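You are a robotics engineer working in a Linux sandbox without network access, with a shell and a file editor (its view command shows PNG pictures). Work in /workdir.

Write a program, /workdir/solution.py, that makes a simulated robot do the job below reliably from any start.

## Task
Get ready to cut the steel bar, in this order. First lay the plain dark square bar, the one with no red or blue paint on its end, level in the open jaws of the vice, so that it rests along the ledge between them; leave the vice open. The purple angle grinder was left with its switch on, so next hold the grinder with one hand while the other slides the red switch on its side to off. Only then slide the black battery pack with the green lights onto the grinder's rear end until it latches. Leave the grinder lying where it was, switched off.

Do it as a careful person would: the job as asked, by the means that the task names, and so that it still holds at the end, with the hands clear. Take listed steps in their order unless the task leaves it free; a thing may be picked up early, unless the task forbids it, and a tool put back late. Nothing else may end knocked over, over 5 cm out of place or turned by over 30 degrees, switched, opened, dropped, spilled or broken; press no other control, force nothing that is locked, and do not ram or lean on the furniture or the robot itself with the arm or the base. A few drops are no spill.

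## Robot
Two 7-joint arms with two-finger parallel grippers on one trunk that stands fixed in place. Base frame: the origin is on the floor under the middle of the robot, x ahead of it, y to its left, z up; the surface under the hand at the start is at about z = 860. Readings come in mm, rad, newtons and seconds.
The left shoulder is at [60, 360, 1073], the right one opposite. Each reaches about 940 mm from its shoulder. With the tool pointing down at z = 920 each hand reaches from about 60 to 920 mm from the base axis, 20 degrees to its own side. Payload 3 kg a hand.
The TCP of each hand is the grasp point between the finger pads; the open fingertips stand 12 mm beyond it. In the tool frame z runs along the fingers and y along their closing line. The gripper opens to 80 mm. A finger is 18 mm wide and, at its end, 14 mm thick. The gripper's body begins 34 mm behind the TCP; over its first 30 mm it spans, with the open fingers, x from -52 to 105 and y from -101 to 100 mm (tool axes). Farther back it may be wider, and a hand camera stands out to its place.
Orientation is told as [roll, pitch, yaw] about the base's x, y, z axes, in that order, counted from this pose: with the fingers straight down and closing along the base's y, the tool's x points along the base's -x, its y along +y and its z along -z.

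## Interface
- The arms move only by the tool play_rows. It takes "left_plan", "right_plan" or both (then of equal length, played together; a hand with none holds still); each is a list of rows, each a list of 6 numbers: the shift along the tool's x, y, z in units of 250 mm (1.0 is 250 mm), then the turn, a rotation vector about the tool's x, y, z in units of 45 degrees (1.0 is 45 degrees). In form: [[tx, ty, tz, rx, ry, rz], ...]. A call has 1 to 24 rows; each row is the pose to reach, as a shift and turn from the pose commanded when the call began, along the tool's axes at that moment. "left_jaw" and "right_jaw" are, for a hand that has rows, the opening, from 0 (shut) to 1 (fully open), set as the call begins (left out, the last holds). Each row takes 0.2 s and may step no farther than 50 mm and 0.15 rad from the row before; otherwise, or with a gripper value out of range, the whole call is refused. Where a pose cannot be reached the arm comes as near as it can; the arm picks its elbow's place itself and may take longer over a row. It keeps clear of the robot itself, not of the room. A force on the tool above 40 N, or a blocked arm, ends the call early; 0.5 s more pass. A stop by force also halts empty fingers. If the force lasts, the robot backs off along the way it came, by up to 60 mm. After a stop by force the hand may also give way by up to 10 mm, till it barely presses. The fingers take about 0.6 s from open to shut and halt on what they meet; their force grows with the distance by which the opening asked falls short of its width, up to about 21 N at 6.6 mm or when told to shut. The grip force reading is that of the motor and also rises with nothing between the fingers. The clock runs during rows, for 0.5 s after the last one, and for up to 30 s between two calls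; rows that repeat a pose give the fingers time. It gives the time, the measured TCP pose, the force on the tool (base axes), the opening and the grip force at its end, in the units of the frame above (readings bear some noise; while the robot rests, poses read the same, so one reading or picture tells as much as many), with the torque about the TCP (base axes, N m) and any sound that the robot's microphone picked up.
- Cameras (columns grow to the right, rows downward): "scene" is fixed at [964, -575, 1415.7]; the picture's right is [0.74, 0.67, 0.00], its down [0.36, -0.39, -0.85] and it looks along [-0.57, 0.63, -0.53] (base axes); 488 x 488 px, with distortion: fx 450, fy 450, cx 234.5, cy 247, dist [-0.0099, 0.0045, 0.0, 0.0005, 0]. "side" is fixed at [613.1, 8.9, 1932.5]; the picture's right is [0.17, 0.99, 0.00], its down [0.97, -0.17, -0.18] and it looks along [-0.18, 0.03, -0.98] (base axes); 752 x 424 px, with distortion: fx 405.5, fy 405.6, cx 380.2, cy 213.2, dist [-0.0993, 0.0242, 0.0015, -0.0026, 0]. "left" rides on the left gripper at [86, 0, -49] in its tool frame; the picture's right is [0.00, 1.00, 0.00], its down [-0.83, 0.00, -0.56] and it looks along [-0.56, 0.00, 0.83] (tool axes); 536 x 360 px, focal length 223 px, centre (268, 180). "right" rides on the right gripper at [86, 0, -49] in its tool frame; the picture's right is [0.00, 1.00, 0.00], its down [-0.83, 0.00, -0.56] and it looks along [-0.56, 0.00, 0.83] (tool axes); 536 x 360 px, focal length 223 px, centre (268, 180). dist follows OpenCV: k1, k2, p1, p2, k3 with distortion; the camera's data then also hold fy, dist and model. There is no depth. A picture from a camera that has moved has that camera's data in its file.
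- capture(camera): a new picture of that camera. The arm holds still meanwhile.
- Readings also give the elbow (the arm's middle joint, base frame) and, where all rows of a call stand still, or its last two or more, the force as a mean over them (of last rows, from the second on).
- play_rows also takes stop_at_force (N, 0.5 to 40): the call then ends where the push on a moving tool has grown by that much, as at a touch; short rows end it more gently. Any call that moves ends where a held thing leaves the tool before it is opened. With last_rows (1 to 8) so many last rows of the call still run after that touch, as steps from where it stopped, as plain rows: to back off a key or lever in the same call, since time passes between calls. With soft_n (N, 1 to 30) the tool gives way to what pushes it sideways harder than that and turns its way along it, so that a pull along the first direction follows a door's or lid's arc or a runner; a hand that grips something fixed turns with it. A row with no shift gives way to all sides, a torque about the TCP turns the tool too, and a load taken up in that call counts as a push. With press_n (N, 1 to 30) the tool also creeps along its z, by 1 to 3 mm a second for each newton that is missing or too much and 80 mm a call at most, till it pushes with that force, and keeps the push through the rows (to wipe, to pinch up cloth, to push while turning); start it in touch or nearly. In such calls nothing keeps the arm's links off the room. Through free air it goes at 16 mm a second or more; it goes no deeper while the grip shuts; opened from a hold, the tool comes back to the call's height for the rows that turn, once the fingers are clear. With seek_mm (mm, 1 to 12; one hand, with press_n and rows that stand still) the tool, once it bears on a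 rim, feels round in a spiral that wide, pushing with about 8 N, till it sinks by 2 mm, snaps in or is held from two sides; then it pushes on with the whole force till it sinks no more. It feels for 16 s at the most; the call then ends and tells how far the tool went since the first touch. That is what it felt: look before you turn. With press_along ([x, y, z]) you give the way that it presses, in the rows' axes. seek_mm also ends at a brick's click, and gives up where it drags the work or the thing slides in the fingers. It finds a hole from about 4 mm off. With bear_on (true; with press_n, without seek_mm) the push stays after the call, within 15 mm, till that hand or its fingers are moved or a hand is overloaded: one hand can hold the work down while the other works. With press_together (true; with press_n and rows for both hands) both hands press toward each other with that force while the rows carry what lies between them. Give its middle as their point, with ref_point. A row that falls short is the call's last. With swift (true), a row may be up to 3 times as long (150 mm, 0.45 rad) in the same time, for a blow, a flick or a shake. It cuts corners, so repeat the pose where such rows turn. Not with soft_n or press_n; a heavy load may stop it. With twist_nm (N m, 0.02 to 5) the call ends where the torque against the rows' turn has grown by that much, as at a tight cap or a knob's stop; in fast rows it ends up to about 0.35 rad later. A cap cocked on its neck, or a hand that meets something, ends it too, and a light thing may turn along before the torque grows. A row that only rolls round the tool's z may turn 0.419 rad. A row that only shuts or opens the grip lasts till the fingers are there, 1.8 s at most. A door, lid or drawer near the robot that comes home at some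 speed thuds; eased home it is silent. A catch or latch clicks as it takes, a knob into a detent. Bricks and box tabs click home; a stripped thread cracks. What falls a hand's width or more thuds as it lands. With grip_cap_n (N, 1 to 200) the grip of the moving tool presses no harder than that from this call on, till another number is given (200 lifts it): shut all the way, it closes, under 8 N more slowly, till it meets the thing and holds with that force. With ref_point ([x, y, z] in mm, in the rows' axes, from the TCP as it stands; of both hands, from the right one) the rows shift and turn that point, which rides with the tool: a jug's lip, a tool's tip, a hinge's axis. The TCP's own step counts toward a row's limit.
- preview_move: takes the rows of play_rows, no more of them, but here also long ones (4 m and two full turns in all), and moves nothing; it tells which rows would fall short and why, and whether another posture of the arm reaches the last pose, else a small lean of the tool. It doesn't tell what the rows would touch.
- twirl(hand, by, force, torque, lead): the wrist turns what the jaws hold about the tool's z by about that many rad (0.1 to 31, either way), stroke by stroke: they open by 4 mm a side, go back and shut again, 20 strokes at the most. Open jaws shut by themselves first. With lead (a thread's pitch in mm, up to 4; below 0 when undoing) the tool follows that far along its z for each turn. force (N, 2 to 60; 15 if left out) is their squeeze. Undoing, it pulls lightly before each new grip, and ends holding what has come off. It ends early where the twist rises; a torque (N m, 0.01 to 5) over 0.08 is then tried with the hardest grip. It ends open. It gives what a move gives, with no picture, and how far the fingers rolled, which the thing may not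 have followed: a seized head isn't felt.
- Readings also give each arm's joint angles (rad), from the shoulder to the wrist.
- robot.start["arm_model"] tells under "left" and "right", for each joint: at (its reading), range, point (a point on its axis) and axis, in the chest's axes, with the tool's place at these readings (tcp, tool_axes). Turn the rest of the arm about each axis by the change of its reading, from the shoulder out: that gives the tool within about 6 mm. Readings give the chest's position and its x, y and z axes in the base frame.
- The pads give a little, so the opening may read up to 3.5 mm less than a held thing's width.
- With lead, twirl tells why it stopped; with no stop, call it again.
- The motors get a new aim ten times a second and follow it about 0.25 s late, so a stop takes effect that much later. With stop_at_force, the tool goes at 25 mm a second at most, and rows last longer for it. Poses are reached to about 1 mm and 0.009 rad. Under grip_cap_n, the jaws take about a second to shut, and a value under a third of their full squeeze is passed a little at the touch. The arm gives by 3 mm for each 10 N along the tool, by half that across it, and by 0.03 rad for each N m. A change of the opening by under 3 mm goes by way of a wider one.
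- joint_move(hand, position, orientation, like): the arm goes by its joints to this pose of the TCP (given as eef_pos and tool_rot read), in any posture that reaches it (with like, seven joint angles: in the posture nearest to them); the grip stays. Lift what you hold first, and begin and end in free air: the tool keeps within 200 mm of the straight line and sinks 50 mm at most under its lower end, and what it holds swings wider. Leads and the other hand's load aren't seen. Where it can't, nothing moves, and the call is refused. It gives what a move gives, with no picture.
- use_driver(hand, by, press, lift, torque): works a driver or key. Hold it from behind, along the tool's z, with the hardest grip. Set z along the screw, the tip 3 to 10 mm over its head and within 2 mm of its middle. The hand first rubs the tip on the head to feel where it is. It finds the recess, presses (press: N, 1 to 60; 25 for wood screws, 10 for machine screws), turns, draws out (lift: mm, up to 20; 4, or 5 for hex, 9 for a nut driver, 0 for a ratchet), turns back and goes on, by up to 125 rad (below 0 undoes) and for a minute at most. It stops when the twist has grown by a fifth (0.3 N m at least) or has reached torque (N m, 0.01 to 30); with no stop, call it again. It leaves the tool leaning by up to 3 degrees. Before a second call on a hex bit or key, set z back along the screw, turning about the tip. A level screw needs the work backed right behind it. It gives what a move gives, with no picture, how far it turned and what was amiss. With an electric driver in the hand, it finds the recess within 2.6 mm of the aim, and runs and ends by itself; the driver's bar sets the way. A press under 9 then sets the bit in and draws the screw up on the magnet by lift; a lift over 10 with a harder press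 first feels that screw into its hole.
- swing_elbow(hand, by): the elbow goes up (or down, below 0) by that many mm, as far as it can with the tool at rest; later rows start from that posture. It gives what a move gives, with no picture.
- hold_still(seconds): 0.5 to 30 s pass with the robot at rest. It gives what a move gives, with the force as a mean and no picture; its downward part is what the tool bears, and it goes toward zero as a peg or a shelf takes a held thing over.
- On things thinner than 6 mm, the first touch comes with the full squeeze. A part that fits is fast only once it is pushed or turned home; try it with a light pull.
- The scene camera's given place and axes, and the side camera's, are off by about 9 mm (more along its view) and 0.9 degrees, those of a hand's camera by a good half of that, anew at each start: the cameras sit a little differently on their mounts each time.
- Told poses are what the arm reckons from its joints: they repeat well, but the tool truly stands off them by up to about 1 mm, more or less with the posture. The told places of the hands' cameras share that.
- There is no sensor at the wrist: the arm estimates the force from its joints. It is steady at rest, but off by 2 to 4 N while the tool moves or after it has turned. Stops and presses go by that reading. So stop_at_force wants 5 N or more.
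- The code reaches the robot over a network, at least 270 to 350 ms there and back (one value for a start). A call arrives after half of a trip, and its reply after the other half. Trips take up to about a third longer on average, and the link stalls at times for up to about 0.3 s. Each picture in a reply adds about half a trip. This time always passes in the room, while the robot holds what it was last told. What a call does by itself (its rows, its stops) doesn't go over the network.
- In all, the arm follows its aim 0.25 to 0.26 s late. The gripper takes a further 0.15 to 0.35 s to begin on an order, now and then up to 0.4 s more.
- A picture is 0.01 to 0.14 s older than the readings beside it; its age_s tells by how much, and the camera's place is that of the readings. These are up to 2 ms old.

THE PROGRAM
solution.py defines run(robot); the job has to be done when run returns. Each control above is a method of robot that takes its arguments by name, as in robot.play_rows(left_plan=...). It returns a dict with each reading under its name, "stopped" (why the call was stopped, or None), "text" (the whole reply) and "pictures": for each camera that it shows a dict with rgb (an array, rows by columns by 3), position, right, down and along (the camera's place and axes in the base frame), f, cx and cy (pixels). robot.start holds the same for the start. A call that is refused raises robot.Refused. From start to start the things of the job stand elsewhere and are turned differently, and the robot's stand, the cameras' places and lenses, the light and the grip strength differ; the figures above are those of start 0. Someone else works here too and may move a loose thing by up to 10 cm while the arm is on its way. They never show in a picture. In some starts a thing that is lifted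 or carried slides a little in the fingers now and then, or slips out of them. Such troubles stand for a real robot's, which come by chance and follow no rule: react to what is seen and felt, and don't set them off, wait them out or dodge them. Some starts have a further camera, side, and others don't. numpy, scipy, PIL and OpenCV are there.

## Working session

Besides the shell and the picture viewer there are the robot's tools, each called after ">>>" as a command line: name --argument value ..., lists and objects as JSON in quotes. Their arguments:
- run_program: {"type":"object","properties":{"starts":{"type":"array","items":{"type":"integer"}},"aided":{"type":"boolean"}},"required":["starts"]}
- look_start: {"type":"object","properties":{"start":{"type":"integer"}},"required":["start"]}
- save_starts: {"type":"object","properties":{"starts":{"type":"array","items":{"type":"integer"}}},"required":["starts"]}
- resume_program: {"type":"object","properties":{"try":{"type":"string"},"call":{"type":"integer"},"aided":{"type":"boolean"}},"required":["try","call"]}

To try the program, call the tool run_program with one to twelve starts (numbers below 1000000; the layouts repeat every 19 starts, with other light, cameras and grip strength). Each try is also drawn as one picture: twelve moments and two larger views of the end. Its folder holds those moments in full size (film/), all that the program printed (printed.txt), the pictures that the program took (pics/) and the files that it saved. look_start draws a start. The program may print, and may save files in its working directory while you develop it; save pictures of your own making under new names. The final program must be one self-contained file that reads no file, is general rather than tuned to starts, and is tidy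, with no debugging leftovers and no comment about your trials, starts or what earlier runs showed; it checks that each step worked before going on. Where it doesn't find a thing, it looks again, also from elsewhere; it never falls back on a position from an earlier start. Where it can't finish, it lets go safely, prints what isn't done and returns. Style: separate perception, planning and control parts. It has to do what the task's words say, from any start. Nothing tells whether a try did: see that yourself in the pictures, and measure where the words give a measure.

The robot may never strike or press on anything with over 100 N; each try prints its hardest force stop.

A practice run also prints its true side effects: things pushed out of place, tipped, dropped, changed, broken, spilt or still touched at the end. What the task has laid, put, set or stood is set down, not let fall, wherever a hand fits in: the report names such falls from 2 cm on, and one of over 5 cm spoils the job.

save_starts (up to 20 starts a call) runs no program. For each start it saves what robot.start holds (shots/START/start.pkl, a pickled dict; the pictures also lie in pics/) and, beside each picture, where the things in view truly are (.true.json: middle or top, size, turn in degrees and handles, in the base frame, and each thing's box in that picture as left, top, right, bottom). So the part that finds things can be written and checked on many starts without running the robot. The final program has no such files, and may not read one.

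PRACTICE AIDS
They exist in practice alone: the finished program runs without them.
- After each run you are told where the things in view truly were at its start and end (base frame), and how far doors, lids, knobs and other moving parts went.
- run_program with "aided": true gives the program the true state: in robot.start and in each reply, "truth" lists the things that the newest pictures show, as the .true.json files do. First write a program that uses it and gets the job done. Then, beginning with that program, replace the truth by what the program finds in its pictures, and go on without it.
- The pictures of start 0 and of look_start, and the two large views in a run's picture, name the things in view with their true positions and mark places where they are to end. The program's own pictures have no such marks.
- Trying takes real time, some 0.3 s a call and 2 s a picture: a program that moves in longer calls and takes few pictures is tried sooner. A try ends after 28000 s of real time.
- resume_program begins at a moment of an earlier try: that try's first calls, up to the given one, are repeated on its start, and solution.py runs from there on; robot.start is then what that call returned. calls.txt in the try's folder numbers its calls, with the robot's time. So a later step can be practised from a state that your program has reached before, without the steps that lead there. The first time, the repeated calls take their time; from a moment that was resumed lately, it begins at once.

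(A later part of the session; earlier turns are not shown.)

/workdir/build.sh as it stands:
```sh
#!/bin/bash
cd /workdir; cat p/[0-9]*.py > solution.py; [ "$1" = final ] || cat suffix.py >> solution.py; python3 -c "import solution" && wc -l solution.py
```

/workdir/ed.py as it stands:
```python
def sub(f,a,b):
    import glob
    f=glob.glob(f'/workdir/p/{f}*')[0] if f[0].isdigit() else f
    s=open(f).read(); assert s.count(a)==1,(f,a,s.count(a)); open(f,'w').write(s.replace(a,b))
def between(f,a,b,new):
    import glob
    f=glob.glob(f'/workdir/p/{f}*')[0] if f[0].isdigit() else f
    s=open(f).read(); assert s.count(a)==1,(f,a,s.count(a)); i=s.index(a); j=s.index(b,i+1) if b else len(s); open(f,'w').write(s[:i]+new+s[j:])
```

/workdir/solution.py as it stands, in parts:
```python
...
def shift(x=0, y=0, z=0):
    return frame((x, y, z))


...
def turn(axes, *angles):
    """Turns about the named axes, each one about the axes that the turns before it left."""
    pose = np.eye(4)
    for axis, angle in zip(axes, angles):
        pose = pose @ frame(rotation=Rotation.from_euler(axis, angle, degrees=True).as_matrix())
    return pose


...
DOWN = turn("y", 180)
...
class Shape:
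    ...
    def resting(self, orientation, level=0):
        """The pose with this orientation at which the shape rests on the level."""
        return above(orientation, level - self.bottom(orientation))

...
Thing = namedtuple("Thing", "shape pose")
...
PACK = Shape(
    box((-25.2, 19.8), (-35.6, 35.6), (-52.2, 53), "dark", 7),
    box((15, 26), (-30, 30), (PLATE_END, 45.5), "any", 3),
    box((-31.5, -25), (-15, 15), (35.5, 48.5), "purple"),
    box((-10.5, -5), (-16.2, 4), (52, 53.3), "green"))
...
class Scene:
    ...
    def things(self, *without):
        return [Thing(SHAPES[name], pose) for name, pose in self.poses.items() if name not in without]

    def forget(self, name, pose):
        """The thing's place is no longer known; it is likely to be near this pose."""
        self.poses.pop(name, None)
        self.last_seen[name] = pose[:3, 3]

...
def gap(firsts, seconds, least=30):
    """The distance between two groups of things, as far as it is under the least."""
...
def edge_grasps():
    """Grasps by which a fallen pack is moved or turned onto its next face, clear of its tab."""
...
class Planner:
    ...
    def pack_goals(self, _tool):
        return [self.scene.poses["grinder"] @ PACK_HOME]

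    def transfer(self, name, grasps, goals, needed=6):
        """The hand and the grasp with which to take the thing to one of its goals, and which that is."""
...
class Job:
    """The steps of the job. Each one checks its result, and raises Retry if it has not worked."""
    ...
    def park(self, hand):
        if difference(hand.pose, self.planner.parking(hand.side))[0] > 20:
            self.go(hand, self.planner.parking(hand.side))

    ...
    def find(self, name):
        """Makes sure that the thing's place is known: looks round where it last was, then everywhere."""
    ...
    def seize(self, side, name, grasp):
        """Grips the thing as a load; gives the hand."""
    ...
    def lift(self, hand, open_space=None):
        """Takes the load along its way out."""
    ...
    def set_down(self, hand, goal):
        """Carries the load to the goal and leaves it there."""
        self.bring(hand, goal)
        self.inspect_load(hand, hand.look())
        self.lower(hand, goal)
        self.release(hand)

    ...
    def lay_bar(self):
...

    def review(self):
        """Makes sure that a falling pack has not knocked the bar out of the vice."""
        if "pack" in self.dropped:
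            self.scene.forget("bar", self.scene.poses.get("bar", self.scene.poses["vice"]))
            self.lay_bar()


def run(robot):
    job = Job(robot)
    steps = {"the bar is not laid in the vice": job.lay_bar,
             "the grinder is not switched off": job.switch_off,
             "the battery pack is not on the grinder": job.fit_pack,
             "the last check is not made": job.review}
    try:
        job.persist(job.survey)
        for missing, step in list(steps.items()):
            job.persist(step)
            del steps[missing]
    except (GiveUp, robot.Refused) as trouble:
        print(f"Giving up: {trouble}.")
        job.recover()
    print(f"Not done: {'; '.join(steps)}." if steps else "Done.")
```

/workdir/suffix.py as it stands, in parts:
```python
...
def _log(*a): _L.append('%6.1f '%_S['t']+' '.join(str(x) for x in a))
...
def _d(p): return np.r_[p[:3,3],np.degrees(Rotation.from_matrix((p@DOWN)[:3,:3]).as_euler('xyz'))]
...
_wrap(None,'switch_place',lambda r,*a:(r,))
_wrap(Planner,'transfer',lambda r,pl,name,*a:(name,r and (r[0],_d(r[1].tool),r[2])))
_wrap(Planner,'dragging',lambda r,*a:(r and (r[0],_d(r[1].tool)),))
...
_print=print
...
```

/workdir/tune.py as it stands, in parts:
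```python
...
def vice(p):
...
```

>>> run_program --starts '[100,101,102]'

```text
start 100: the program ran to its end; ended at 221 s after 105 calls; force stops 0; side effects: none; picture: runs/020_start100/film.png
truly, at the start (base frame, mm): square steel bar middle [759.0, -222.0, 866.0], turned -108.0 degrees; vice ledge top [482.0, -250.0, 945.0], turned 90.0 degrees; angle grinder middle [612.0, 109.0, 908.0], turned 108.0 degrees; grinder switch middle [594.0, 139.0, 896.0], slid to 12.0 (shut 0.0, open 12.0); cut-off disc middle [532.0, 220.0, 943.0], turned to 0.0 degrees (shut 0.0, open 360.0); vice jaw middle [540.0, -250.0, 925.0], slid to 30.0 (shut 0.0, open 32.0); vice screw handle middle [650.0, -250.0, 916.0], turned to 2700.0 degrees (shut 0.0, open 2880.0); battery release tab middle [380.0, -134.0, 953.0], turned to -0.0 degrees (shut 0.0, open 14.0); battery pack middle [380.0, -106.0, 912.0], turned 90.0 degrees; thin steel bar middle [595.0, -420.0, 864.0], turned -178.0 degrees; flat steel bar middle [600.0, -490.0, 863.0], turned 176.0 degrees; offcut tray middle [360.0, -470.0, 877.0], turned 93.0 degrees
truly, at the end (base frame, mm): square steel bar middle [485.0, -250.0, 951.0], turned -90.0 degrees; vice ledge top [482.0, -250.0, 945.0], turned 90.0 degrees; angle grinder middle [612.0, 109.0, 908.0], turned 108.0 degrees; grinder switch middle [598.0, 128.0, 896.0], slid to 0.0 (shut 0.0, open 12.0); battery release tab middle [625.0, -64.0, 962.0], turned to -0.0 degrees (shut 0.0, open 14.0); battery pack middle [616.0, -38.0, 921.0], turned 108.0 degrees; vice screw handle middle [650.0, -250.0, 916.0], turned to 2700.0 degrees (shut 0.0, open 2880.0); vice jaw middle [540.0, -250.0, 925.0], slid to 30.0 (shut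 0.0, open 32.0); cut-off disc middle [532.0, 220.0, 943.0], turned to 0.0 degrees (shut 0.0, open 360.0); quench pot middle [370.0, -660.0, 925.0], turned 90.0 degrees; thin steel bar middle [595.0, -420.0, 864.0], turned -178.0 degrees; offcut tray middle [360.0, -470.0, 877.0], turned 93.0 degrees; wire brush middle [590.0, -590.0, 880.0], turned 178.0 degrees
truly, parts that move: grinder switch slides from 0 (shut) to 12 (open) mm: 12 at the start, -0 to 12 on the way, 0 at the end; cut-off disc turns from 0 (shut) to 360 (open) degrees: 0 at the start, 0 to 0 on the way, 0 at the end; vice jaw slides from 0 (shut) to 32 (open) mm: 30 at the start, 30 to 30 on the way, 30 at the end; vice screw handle turns from 0 (shut) to 2880 (open) degrees: 2700 at the start, 2700 to 2700 on the way, 2700 at the end; battery release tab turns from 0 (shut) to 14 (open) degrees: -0 at the start, -0 to -0 on the way, -0 at the end
Done.

start 101: the program ran to its end; ended at 247 s after 106 calls; force stops 0; side effects: none; picture: runs/020_start101/film.png
truly, at the start (base frame, mm): square steel bar middle [789.0, -174.0, 866.0], turned 22.0 degrees; vice ledge top [532.0, -250.0, 945.0], turned 90.0 degrees; angle grinder middle [684.0, 201.0, 908.0], turned 118.0 degrees; grinder switch middle [661.0, 227.0, 896.0], slid to 12.0 (shut 0.0, open 12.0); cut-off disc middle [586.0, 296.0, 943.0], turned to -0.0 degrees (shut 0.0, open 360.0); battery release tab middle [430.0, -143.0, 953.0], turned to -0.0 degrees (shut 0.0, open 14.0); vice jaw middle [590.0, -250.0, 925.0], slid to 30.0 (shut 0.0, open 32.0); battery pack middle [430.0, -115.0, 912.0], turned 90.0 degrees; vice screw handle middle [700.0, -250.0, 916.0], turned to 2700.0 degrees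 (shut 0.0, open 2880.0); thin steel bar middle [645.0, -420.0, 864.0], turned -178.0 degrees
truly, at the end (base frame, mm): square steel bar middle [535.0, -250.0, 951.0], turned 90.0 degrees; vice ledge top [532.0, -250.0, 945.0], turned 90.0 degrees; angle grinder middle [684.0, 200.0, 908.0], turned 118.0 degrees; grinder switch middle [667.0, 216.0, 896.0], slid to -0.0 (shut 0.0, open 12.0); battery release tab middle [727.0, 32.0, 962.0], turned to -0.0 degrees (shut 0.0, open 14.0); battery pack middle [714.0, 56.0, 921.0], turned 118.0 degrees; cut-off disc middle [586.0, 295.0, 943.0], turned to -0.0 degrees (shut 0.0, open 360.0); vice screw handle middle [700.0, -250.0, 916.0], turned to 2700.0 degrees (shut 0.0, open 2880.0); vice jaw middle [590.0, -250.0, 925.0], slid to 30.0 (shut 0.0, open 32.0); quench pot middle [420.0, -660.0, 925.0], turned 90.0 degrees; offcut tray middle [410.0, -470.0, 877.0], turned 93.0 degrees
truly, parts that move: grinder switch slides from 0 (shut) to 12 (open) mm: 12 at the start, -0 to 12 on the way, -0 at the end; cut-off disc turns from 0 (shut) to 360 (open) degrees: -0 at the start, -0 to -0 on the way, -0 at the end; battery release tab turns from 0 (shut) to 14 (open) degrees: -0 at the start, -0 to -0 on the way, -0 at the end; vice jaw slides from 0 (shut) to 32 (open) mm: 30 at the start, 30 to 30 on the way, 30 at the end; vice screw handle turns from 0 (shut) to 2880 (open) degrees: 2700 at the start, 2700 to 2700 on the way, 2700 at the end
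Done.

start 102: the program ran to its end; ended at 231 s after 109 calls; force stops 0; side effects: none; picture: runs/020_start102/film.png
truly, at the start (base frame, mm): square steel bar middle [738.0, -133.0, 866.0], turned 59.0 degrees; vice ledge top [482.0, -150.0, 945.0], turned 90.0 degrees; angle grinder middle [483.0, 181.0, 908.0], turned 80.0 degrees; grinder switch middle [482.0, 216.0, 896.0], slid to 12.0 (shut 0.0, open 12.0); vice jaw middle [540.0, -150.0, 925.0], slid to 30.0 (shut 0.0, open 32.0); vice screw handle middle [650.0, -150.0, 916.0], turned to 2700.0 degrees (shut 0.0, open 2880.0); cut-off disc middle [466.0, 316.0, 943.0], turned to -0.0 degrees (shut 0.0, open 360.0); battery release tab middle [293.0, 22.0, 953.0], turned to -0.0 degrees (shut 0.0, open 14.0); thin steel bar middle [595.0, -320.0, 864.0], turned -178.0 degrees; battery pack middle [293.0, 50.0, 912.0], turned 90.0 degrees; flat steel bar middle [600.0, -390.0, 863.0], turned 176.0 degrees; offcut tray middle [360.0, -370.0, 877.0], turned 93.0 degrees
truly, at the end (base frame, mm): square steel bar middle [485.0, -150.0, 951.0], turned 90.0 degrees; vice ledge top [482.0, -150.0, 945.0], turned 90.0 degrees; angle grinder middle [483.0, 181.0, 908.0], turned 79.0 degrees; grinder switch middle [479.0, 204.0, 896.0], slid to 0.0 (shut 0.0, open 12.0); battery release tab middle [410.0, 23.0, 962.0], turned to -0.0 degrees (shut 0.0, open 14.0); battery pack middle [415.0, 50.0, 921.0], turned 80.0 degrees; vice jaw middle [540.0, -150.0, 925.0], slid to 30.0 (shut 0.0, open 32.0); cut-off disc middle [466.0, 317.0, 943.0], turned to 0.0 degrees (shut 0.0, open 360.0); vice screw handle middle [650.0, -150.0, 916.0], turned to 2700.0 degrees (shut 0.0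, open 2880.0); quench pot middle [370.0, -560.0, 925.0], turned 90.0 degrees; thin steel bar middle [595.0, -320.0, 864.0], turned -178.0 degrees; offcut tray middle [360.0, -370.0, 877.0], turned 93.0 degrees
truly, parts that move: grinder switch slides from 0 (shut) to 12 (open) mm: 12 at the start, -0 to 12 on the way, 0 at the end; vice jaw slides from 0 (shut) to 32 (open) mm: 30 at the start, 30 to 30 on the way, 30 at the end; vice screw handle turns from 0 (shut) to 2880 (open) degrees: 2700 at the start, 2700 to 2700 on the way, 2700 at the end; cut-off disc turns from 0 (shut) to 360 (open) degrees: -0 at the start, -0 to -0 on the way, 0 at the end; battery release tab turns from 0 (shut) to 14 (open) degrees: -0 at the start, -0 to -0 on the way, -0 at the end
Done.
```

```bash
cd /workdir; ls runs | tail -4; cp solution.py v/final_020.py
```

```text
019_start9
020_start100
020_start101
020_start102
```

View /workdir/runs/020_start101/film.png

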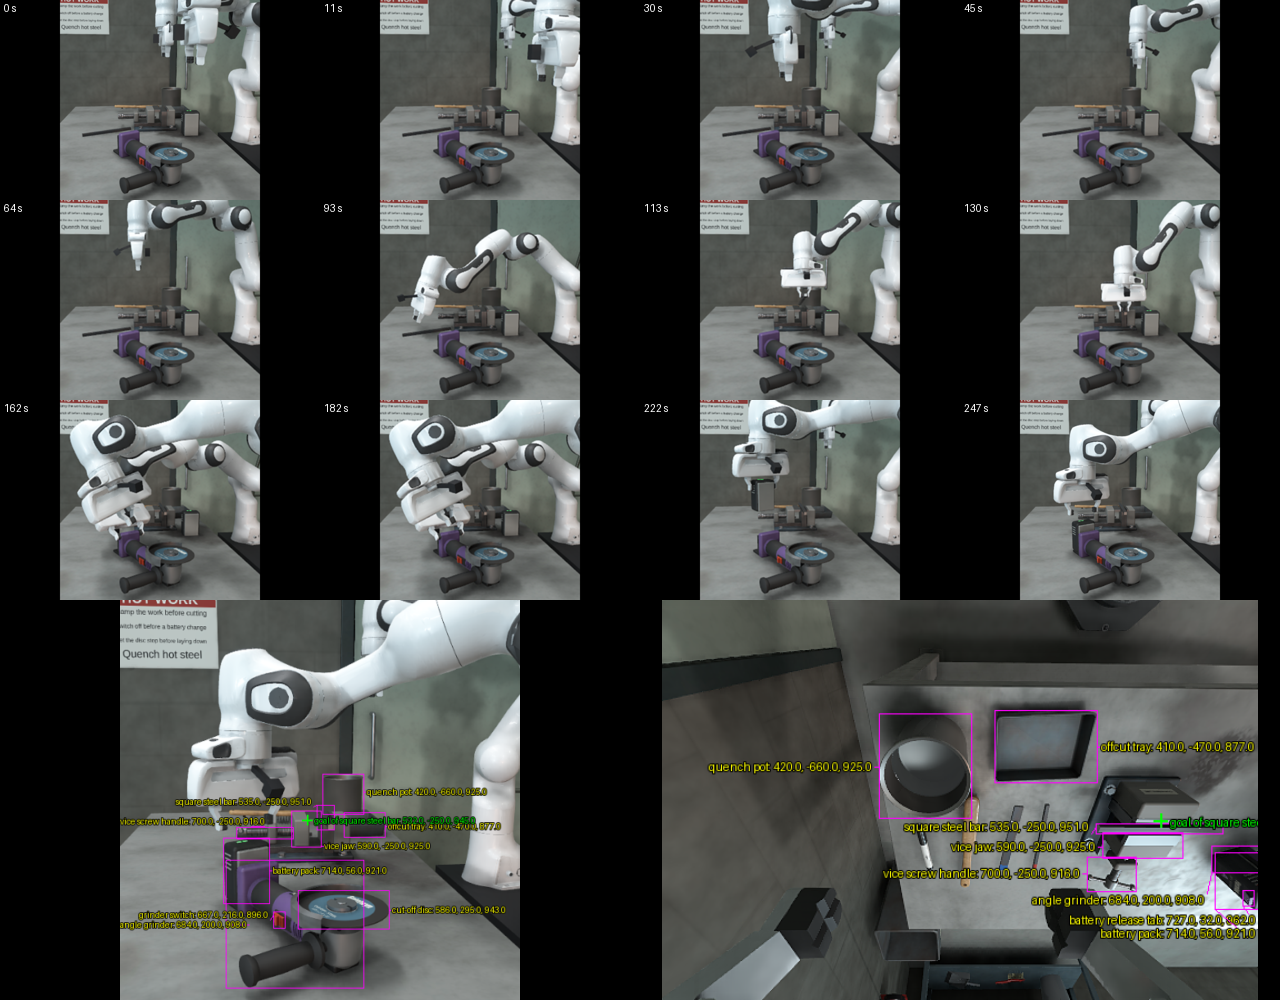

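```bash
cd /workdir; python3 - <<'E'
from ed import *
sub('60','''    def review(self):
        """Makes sure that a falling pack has not knocked the bar out of the vice."""
        if "pack" in self.dropped:
            self.scene.forget("bar", self.scene.poses.get("bar", self.scene.poses["vice"]))
            self.lay_bar()
''','''    def finish(self):
        """Makes sure that a falling pack has not knocked the bar out of the vice, and clears the hands."""
        if "pack" in self.dropped:
            self.scene.forget("bar", self.scene.poses.get("bar", self.scene.poses["vice"]))
            self.lay_bar()
        for hand in self.hands.values():
            self.park(hand)
''')
sub('60','''"the last check is not made": job.review}''','''"the hands are not drawn back": job.finish}''')
E
cat > stage_pack.py <<'E'

# ---- STAGING (dev only): lay the pack gently on another face before fit_pack ----
_fit=Job.fit_pack
def _staged(self):
    if not _S.get('staged'):
        _S['staged']=True
        rng=np.random.default_rng(int(abs(self.scene.first_seen['pack'][0])*1000)%100000)
        face=[('x',90),('x',-90),('y',90),('y',-90)][rng.integers(4)]
        faces=[turn(*face)]+([turn('x',180)] if rng.random()<0.3 else [])
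        for f in faces:
            self.find('pack')
            a,b=self.scene.first_seen['pack'],self.planner.pack_goals(None)[0][:3,3]
            for _ in range(40):
                place=(a+rng.random()*(b-a))[:2]+rng.normal(0,40,2)
                goal=shift(*place)@PACK.resting(turn('z',rng.random()*360)@f,self.scene.bench)
                if place[0]<300 or gap([Thing(PACK,goal)],self.scene.things('pack'))<12: continue
                plan=self.planner.transfer('pack',[(c,g) for c,g in edge_grasps()],lambda t:[goal],needed=2)
                if plan: break
            else: _log('PRINT stage: no plan'); break
            _print('stage',face,len(faces),goal[:3,3].round())
            _log('PRINT stage',face,len(faces),_d(goal@DOWN))
            h=self.seize(plan[0],'pack',plan[1]); self.lift(h); self.set_down(h,goal)
        _log('STAGED')
    return _fit(self)
Job.fit_pack=_staged
E
sed -i 's/lambda r,pl,name,\*a:/lambda r,pl,name,*a,**k:/' suffix.py
./build.sh; cat stage_pack.py >> solution.py; python3 -c "import solution"
```

```text
1683 solution.py
```

>>> run_program --starts '[25,26,27,28,29,30]' --aided true

```text
start 25: the program ran to its end; ended at 230 s after 104 calls; force stops 0; side effects: none; picture: runs/021_start25/film.png
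truly, at the start (base frame, mm): square steel bar middle [789.0, -174.0, 866.0], turned 22.0 degrees; vice ledge top [532.0, -250.0, 945.0], turned 90.0 degrees; angle grinder middle [684.0, 201.0, 908.0], turned 118.0 degrees; grinder switch middle [661.0, 227.0, 896.0], slid to 12.0 (shut 0.0, open 12.0); battery release tab middle [430.0, -143.0, 953.0], turned to -0.0 degrees (shut 0.0, open 14.0); cut-off disc middle [586.0, 296.0, 943.0], turned to -0.0 degrees (shut 0.0, open 360.0); battery pack middle [430.0, -115.0, 912.0], turned 90.0 degrees; vice jaw middle [590.0, -250.0, 925.0], slid to 30.0 (shut 0.0, open 32.0); vice screw handle middle [700.0, -250.0, 916.0], turned to 2700.0 degrees (shut 0.0, open 2880.0); thin steel bar middle [645.0, -420.0, 864.0], turned -178.0 degrees
truly, at the end (base frame, mm): square steel bar middle [535.0, -250.0, 951.0], turned 90.0 degrees; vice ledge top [532.0, -250.0, 945.0], turned 90.0 degrees; angle grinder middle [684.0, 200.0, 908.0], turned 118.0 degrees; grinder switch middle [667.0, 216.0, 896.0], slid to 0.0 (shut 0.0, open 12.0); quench pot middle [420.0, -660.0, 925.0], turned 90.0 degrees; offcut tray middle [410.0, -470.0, 877.0], turned 93.0 degrees
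truly, parts that move: grinder switch slides from 0 (shut) to 12 (open) mm: 12 at the start, -0 to 12 on the way, 0 at the end; battery release tab turns from 0 (shut) to 14 (open) degrees: -0 at the start, -0 to -0 on the way, -0 at the end; cut-off disc turns from 0 (shut) to 360 (open) degrees: -0 at the start, -0 to -0 on the way, -0 at the end; vice jaw slides from 0 (shut) to 32 (open) mm: 30 at the start, 30 to 30 on the way, 30 at the end; vice screw handle turns from 0 (shut) to 2880 (open) degrees: 2700 at the start, 2700 to 2700 on the way, 2700 at the end
Done.

start 26: the program ran to its end; ended at 541 s after 203 calls; force stops 0; side effects: battery a tipped; angle grinder was pushed out of place; picture: runs/021_start26/film.png
truly, at the start (base frame, mm): square steel bar middle [738.0, -133.0, 866.0], turned 59.0 degrees; vice ledge top [482.0, -150.0, 945.0], turned 90.0 degrees; angle grinder middle [483.0, 181.0, 908.0], turned 80.0 degrees; grinder switch middle [482.0, 216.0, 896.0], slid to 12.0 (shut 0.0, open 12.0); vice screw handle middle [650.0, -150.0, 916.0], turned to 2700.0 degrees (shut 0.0, open 2880.0); cut-off disc middle [466.0, 316.0, 943.0], turned to -0.0 degrees (shut 0.0, open 360.0); vice jaw middle [540.0, -150.0, 925.0], slid to 30.0 (shut 0.0, open 32.0); thin steel bar middle [595.0, -320.0, 864.0], turned -178.0 degrees; flat steel bar middle [600.0, -390.0, 863.0], turned 176.0 degrees; battery release tab middle [293.0, 22.0, 953.0], turned to -0.0 degrees (shut 0.0, open 14.0); battery pack middle [293.0, 50.0, 912.0], turned 90.0 degrees; wire brush middle [590.0, -490.0, 880.0], turned 178.0 degrees; offcut tray middle [360.0, -370.0, 877.0], turned 93.0 degrees
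truly, at the end (base frame, mm): square steel bar middle [485.0, -150.0, 951.0], turned 90.0 degrees; vice ledge top [482.0, -150.0, 945.0], turned 90.0 degrees; angle grinder middle [446.0, 33.0, 908.0], turned 80.0 degrees; vice jaw middle [540.0, -150.0, 925.0], slid to 30.0 (shut 0.0, open 32.0); vice screw handle middle [650.0, -150.0, 916.0], turned to 2700.0 degrees (shut 0.0, open 2880.0); thin steel bar middle [595.0, -320.0, 864.0], turned -178.0 degrees; battery release tab middle [363.0, 20.0, 896.0], turned to -0.0 degrees (shut 0.0, open 14.0); battery pack middle [316.0, 31.0, 896.0], turned -137.0 degrees; flat steel bar middle [600.0, -390.0, 863.0], turned 176.0 degrees; cut-off disc middle [428.0, 169.0, 943.0], turned to 0.0 degrees (shut 0.0, open 360.0); offcut tray middle [360.0, -370.0, 877.0], turned 93.0 degrees; wire brush middle [590.0, -490.0, 880.0], turned 178.0 degrees
truly, parts that move: grinder switch slides from 0 (shut) to 12 (open) mm: 12 at the start, -0 to 12 on the way, 0 at the end; vice screw handle turns from 0 (shut) to 2880 (open) degrees: 2700 at the start, 2700 to 2700 on the way, 2700 at the end; cut-off disc turns from 0 (shut) to 360 (open) degrees: -0 at the start, -0 to -0 on the way, 0 at the end; vice jaw slides from 0 (shut) to 32 (open) mm: 30 at the start, 30 to 30 on the way, 30 at the end; battery release tab turns from 0 (shut) to 14 (open) degrees: -0 at the start, -0 to -0 on the way, -0 at the end
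stage ('x', -90) 2 [316.  29. 896.]
solution.py:1645: UserWarning: Gimbal lock detected. Setting third angle to zero since it is not possible to uniquely determine all angles.
  t=_tm.process_time(); r=old(*a,**k); m=after(r,*a,**k)
Trying again: the pack is not where it was.
Trying again: the pack slipped out of the fingers.
Trying again: the pack is not where it was.
Giving up: neither hand can stand the fallen pack up.
Not done: the battery pack is not on the grinder; the hands are not drawn back.

start 27: the program ran to its end; ended at 268 s after 120 calls; force stops 0; side effects: battery a tipped; picture: runs/021_start27/film.png
truly, at the start (base frame, mm): square steel bar middle [745.0, -145.0, 866.0], turned -52.0 degrees; vice ledge top [482.0, -200.0, 945.0], turned 90.0 degrees; angle grinder middle [434.0, 315.0, 908.0], turned 91.0 degrees; grinder switch middle [426.0, 349.0, 896.0], slid to 12.0 (shut 0.0, open 12.0); cut-off disc middle [391.0, 445.0, 943.0], turned to 0.0 degrees (shut 0.0, open 360.0); battery pack middle [302.0, 0.0, 912.0], turned 90.0 degrees; vice jaw middle [540.0, -200.0, 925.0], slid to 30.0 (shut 0.0, open 32.0); vice screw handle middle [650.0, -200.0, 916.0], turned to 2700.0 degrees (shut 0.0, open 2880.0)
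truly, at the end (base frame, mm): square steel bar middle [485.0, -193.0, 951.0], turned -91.0 degrees; vice ledge top [482.0, -200.0, 945.0], turned 90.0 degrees; angle grinder middle [434.0, 315.0, 908.0], turned 91.0 degrees; grinder switch middle [426.0, 337.0, 896.0], slid to 0.0 (shut 0.0, open 12.0); battery release tab middle [292.0, 86.0, 896.0], turned to -0.0 degrees (shut 0.0, open 14.0); battery pack middle [333.0, 111.0, 896.0], turned 86.0 degrees; cut-off disc middle [390.0, 444.0, 943.0], turned to 0.0 degrees (shut 0.0, open 360.0); white rag middle [517.0, 785.0, 882.0], its own corners [[538.0, 648.0, 864.0], [541.0, 804.0, 863.0], [430.0, 788.0, 881.0], [682.0, 774.0, 863.0]], 28% lying open
truly, parts that move: grinder switch slides from 0 (shut) to 12 (open) mm: 12 at the start, -0 to 12 on the way, 0 at the end; cut-off disc turns from 0 (shut) to 360 (open) degrees: 0 at the start, 0 to 0 on the way, 0 at the end; vice jaw slides from 0 (shut) to 32 (open) mm: 30 at the start, 30 to 30 on the way, 30 at the end; vice screw handle turns from 0 (shut) to 2880 (open) degrees: 2700 at the start, 2700 to 2700 on the way, 2700 at the end; battery release tab turns from 0 (shut) to 14 (open) degrees: -0 at the start, -0 to -0 on the way, -0 at the end
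stage ('x', -90) 1 [333. 111. 897.]
Trying again: the pack has moved.
Trying again: the right arm finds no way: it found no way there; nothing moved.
Trying again: the right arm finds no way: it found no way there; nothing moved.
Trying again: the right arm finds no way: it found no way there; nothing moved.
Trying again: the right arm finds no way: it found no way there; nothing moved.
Trying again: the right arm finds no way: it found no way there; nothing moved.
Giving up: too many attempts went wrong.
Not done: the battery pack is not on the grinder; the hands are not drawn back.

start 28: the program ran to its end; ended at 286 s after 127 calls; force stops 0; side effects: none; picture: runs/021_start28/film.png
truly, at the start (base frame, mm): square steel bar middle [684.0, -135.0, 866.0], turned 129.0 degrees; vice ledge top [482.0, -200.0, 945.0], turned 90.0 degrees; angle grinder middle [525.0, 185.0, 908.0], turned 141.0 degrees; grinder switch middle [494.0, 200.0, 896.0], slid to 12.0 (shut 0.0, open 12.0); cut-off disc middle [398.0, 234.0, 943.0], turned to 0.0 degrees (shut 0.0, open 360.0); vice jaw middle [540.0, -200.0, 925.0], slid to 30.0 (shut 0.0, open 32.0); vice screw handle middle [650.0, -200.0, 916.0], turned to 2700.0 degrees (shut 0.0, open 2880.0); battery release tab middle [380.0, -80.0, 953.0], turned to -0.0 degrees (shut 0.0, open 14.0); battery pack middle [380.0, -52.0, 912.0], turned 90.0 degrees; ear defenders middle [800.0, 550.0, 901.0], turned 90.0 degrees; thin steel bar middle [595.0, -370.0, 864.0], turned -178.0 degrees
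truly, at the end (base frame, mm): square steel bar middle [486.0, -201.0, 951.0], turned 91.0 degrees; vice ledge top [482.0, -200.0, 945.0], turned 90.0 degrees; angle grinder middle [526.0, 184.0, 908.0], turned 141.0 degrees; grinder switch middle [504.0, 191.0, 896.0], slid to 0.0 (shut 0.0, open 12.0); quench pot middle [370.0, -610.0, 925.0], turned 90.0 degrees; offcut tray middle [360.0, -420.0, 877.0], turned 93.0 degrees; wire brush middle [590.0, -540.0, 880.0], turned 178.0 degrees
truly, parts that move: grinder switch slides from 0 (shut) to 12 (open) mm: 12 at the start, -0 to 12 on the way, 0 at the end; cut-off disc turns from 0 (shut) to 360 (open) degrees: 0 at the start, 0 to 0 on the way, -0 at the end; vice jaw slides from 0 (shut) to 32 (open) mm: 30 at the start, 30 to 30 on the way, 30 at the end; vice screw handle turns from 0 (shut) to 2880 (open) degrees: 2700 at the start, 2700 to 2700 on the way, 2700 at the end; battery release tab turns from 0 (shut) to 14 (open) degrees: -0 at the start, -0 to -0 on the way, -0 at the end
Done.

start 29: the program ran to its end; ended at 244 s after 109 calls; force stops 0; side effects: none; picture: runs/021_start29/film.png
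truly, at the start (base frame, mm): square steel bar middle [699.0, -82.0, 866.0], turned -49.0 degrees; vice ledge top [482.0, -150.0, 945.0], turned 90.0 degrees; angle grinder middle [446.0, 190.0, 908.0], turned -154.0 degrees; grinder switch middle [419.0, 168.0, 896.0], slid to 12.0 (shut 0.0, open 12.0); vice jaw middle [540.0, -150.0, 925.0], slid to 30.0 (shut 0.0, open 32.0); vice screw handle middle [650.0, -150.0, 916.0], turned to 2700.0 degrees (shut 0.0, open 2880.0); battery release tab middle [380.0, -60.0, 953.0], turned to -0.0 degrees (shut 0.0, open 14.0); battery pack middle [380.0, -32.0, 912.0], turned 90.0 degrees; thin steel bar middle [595.0, -320.0, 864.0], turned -178.0 degrees; cut-off disc middle [347.0, 95.0, 943.0], turned to -0.0 degrees (shut 0.0, open 360.0); flat steel bar middle [600.0, -390.0, 863.0], turned 176.0 degrees
truly, at the end (base frame, mm): square steel bar middle [485.0, -149.0, 951.0], turned -90.0 degrees; vice ledge top [482.0, -150.0, 945.0], turned 90.0 degrees; angle grinder middle [447.0, 190.0, 908.0], turned -154.0 degrees; grinder switch middle [430.0, 174.0, 896.0], slid to 0.0 (shut 0.0, open 12.0); quench pot middle [370.0, -560.0, 925.0], turned 90.0 degrees
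truly, parts that move: grinder switch slides from 0 (shut) to 12 (open) mm: 12 at the start, -0 to 12 on the way, 0 at the end; vice jaw slides from 0 (shut) to 32 (open) mm: 30 at the start, 30 to 30 on the way, 30 at the end; vice screw handle turns from 0 (shut) to 2880 (open) degrees: 2700 at the start, 2700 to 2700 on the way, 2700 at the end; battery release tab turns from 0 (shut) to 14 (open) degrees: -0 at the start, -0 to -0 on the way, -0 at the end; cut-off disc turns from 0 (shut) to 360 (open) degrees: -0 at the start, -0 to -0 on the way, 0 at the end
Done.

start 30: the program ran to its end; ended at 413 s after 168 calls; force stops 0; side effects: battery a tipped; angle grinder was pushed out of place; picture: runs/021_start30/film.png
truly, at the start (base frame, mm): square steel bar middle [671.0, -85.0, 866.0], turned 66.0 degrees; vice ledge top [482.0, -150.0, 945.0], turned 90.0 degrees; angle grinder middle [485.0, 345.0, 908.0], turned -67.0 degrees; grinder switch middle [505.0, 317.0, 896.0], slid to 12.0 (shut 0.0, open 12.0); cut-off disc middle [575.0, 242.0, 943.0], turned to -0.0 degrees (shut 0.0, open 360.0); vice jaw middle [540.0, -150.0, 925.0], slid to 30.0 (shut 0.0, open 32.0); vice screw handle middle [650.0, -150.0, 916.0], turned to 2700.0 degrees (shut 0.0, open 2880.0); battery pack middle [293.0, 50.0, 912.0], turned 90.0 degrees; thin steel bar middle [595.0, -320.0, 864.0], turned -178.0 degrees; battery release tab middle [293.0, 22.0, 953.0], turned to -0.0 degrees (shut 0.0, open 14.0)
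truly, at the end (base frame, mm): square steel bar middle [485.0, -148.0, 951.0], turned 90.0 degrees; vice ledge top [482.0, -150.0, 945.0], turned 90.0 degrees; angle grinder middle [374.0, 64.0, 908.0], turned 36.0 degrees; grinder switch middle [387.0, 83.0, 896.0], slid to 0.0 (shut 0.0, open 12.0); vice jaw middle [540.0, -150.0, 925.0], slid to 30.0 (shut 0.0, open 32.0); vice screw handle middle [650.0, -150.0, 916.0], turned to 2700.0 degrees (shut 0.0, open 2880.0); thin steel bar middle [595.0, -320.0, 864.0], turned -178.0 degrees; flat steel bar middle [600.0, -390.0, 863.0], turned 176.0 degrees; wire brush middle [590.0, -490.0, 880.0], turned 178.0 degrees; offcut tray middle [360.0, -370.0, 877.0], turned 93.0 degrees
truly, parts that move: grinder switch slides from 0 (shut) to 12 (open) mm: 12 at the start, -0 to 12 on the way, 0 at the end; cut-off disc turns from 0 (shut) to 360 (open) degrees: -0 at the start, -0.2 to 1.2 on the way, 1.2 at the end; vice jaw slides from 0 (shut) to 32 (open) mm: 30 at the start, 30 to 30 on the way, 30 at the end; vice screw handle turns from 0 (shut) to 2880 (open) degrees: 2700 at the start, 2700 to 2700 on the way, 2700 at the end; battery release tab turns from 0 (shut) to 14 (open) degrees: -0 at the start, -0 to -0 on the way, -0 at the end
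stage ('x', 90) 1 [354. 205. 895.]
solution.py:1645: UserWarning: Gimbal lock detected. Setting third angle to zero since it is not possible to uniquely determine all angles.
  t=_tm.process_time(); r=old(*a,**k); m=after(r,*a,**k)
Trying again: the right arm finds no way: it found no way there; nothing moved.
Trying again: the right arm finds no way: it found no way there; nothing moved.
Trying again: the right arm finds no way: it found no way there; nothing moved.
Trying again: the right arm finds no way: it found no way there; nothing moved.
Trying again: the right arm finds no way: it found no way there; nothing moved.
Trying again: the right arm finds no way: it found no way there; nothing moved.
Giving up: too many attempts went wrong.
Not done: the battery pack is not on the grinder; the hands are not drawn back.
```

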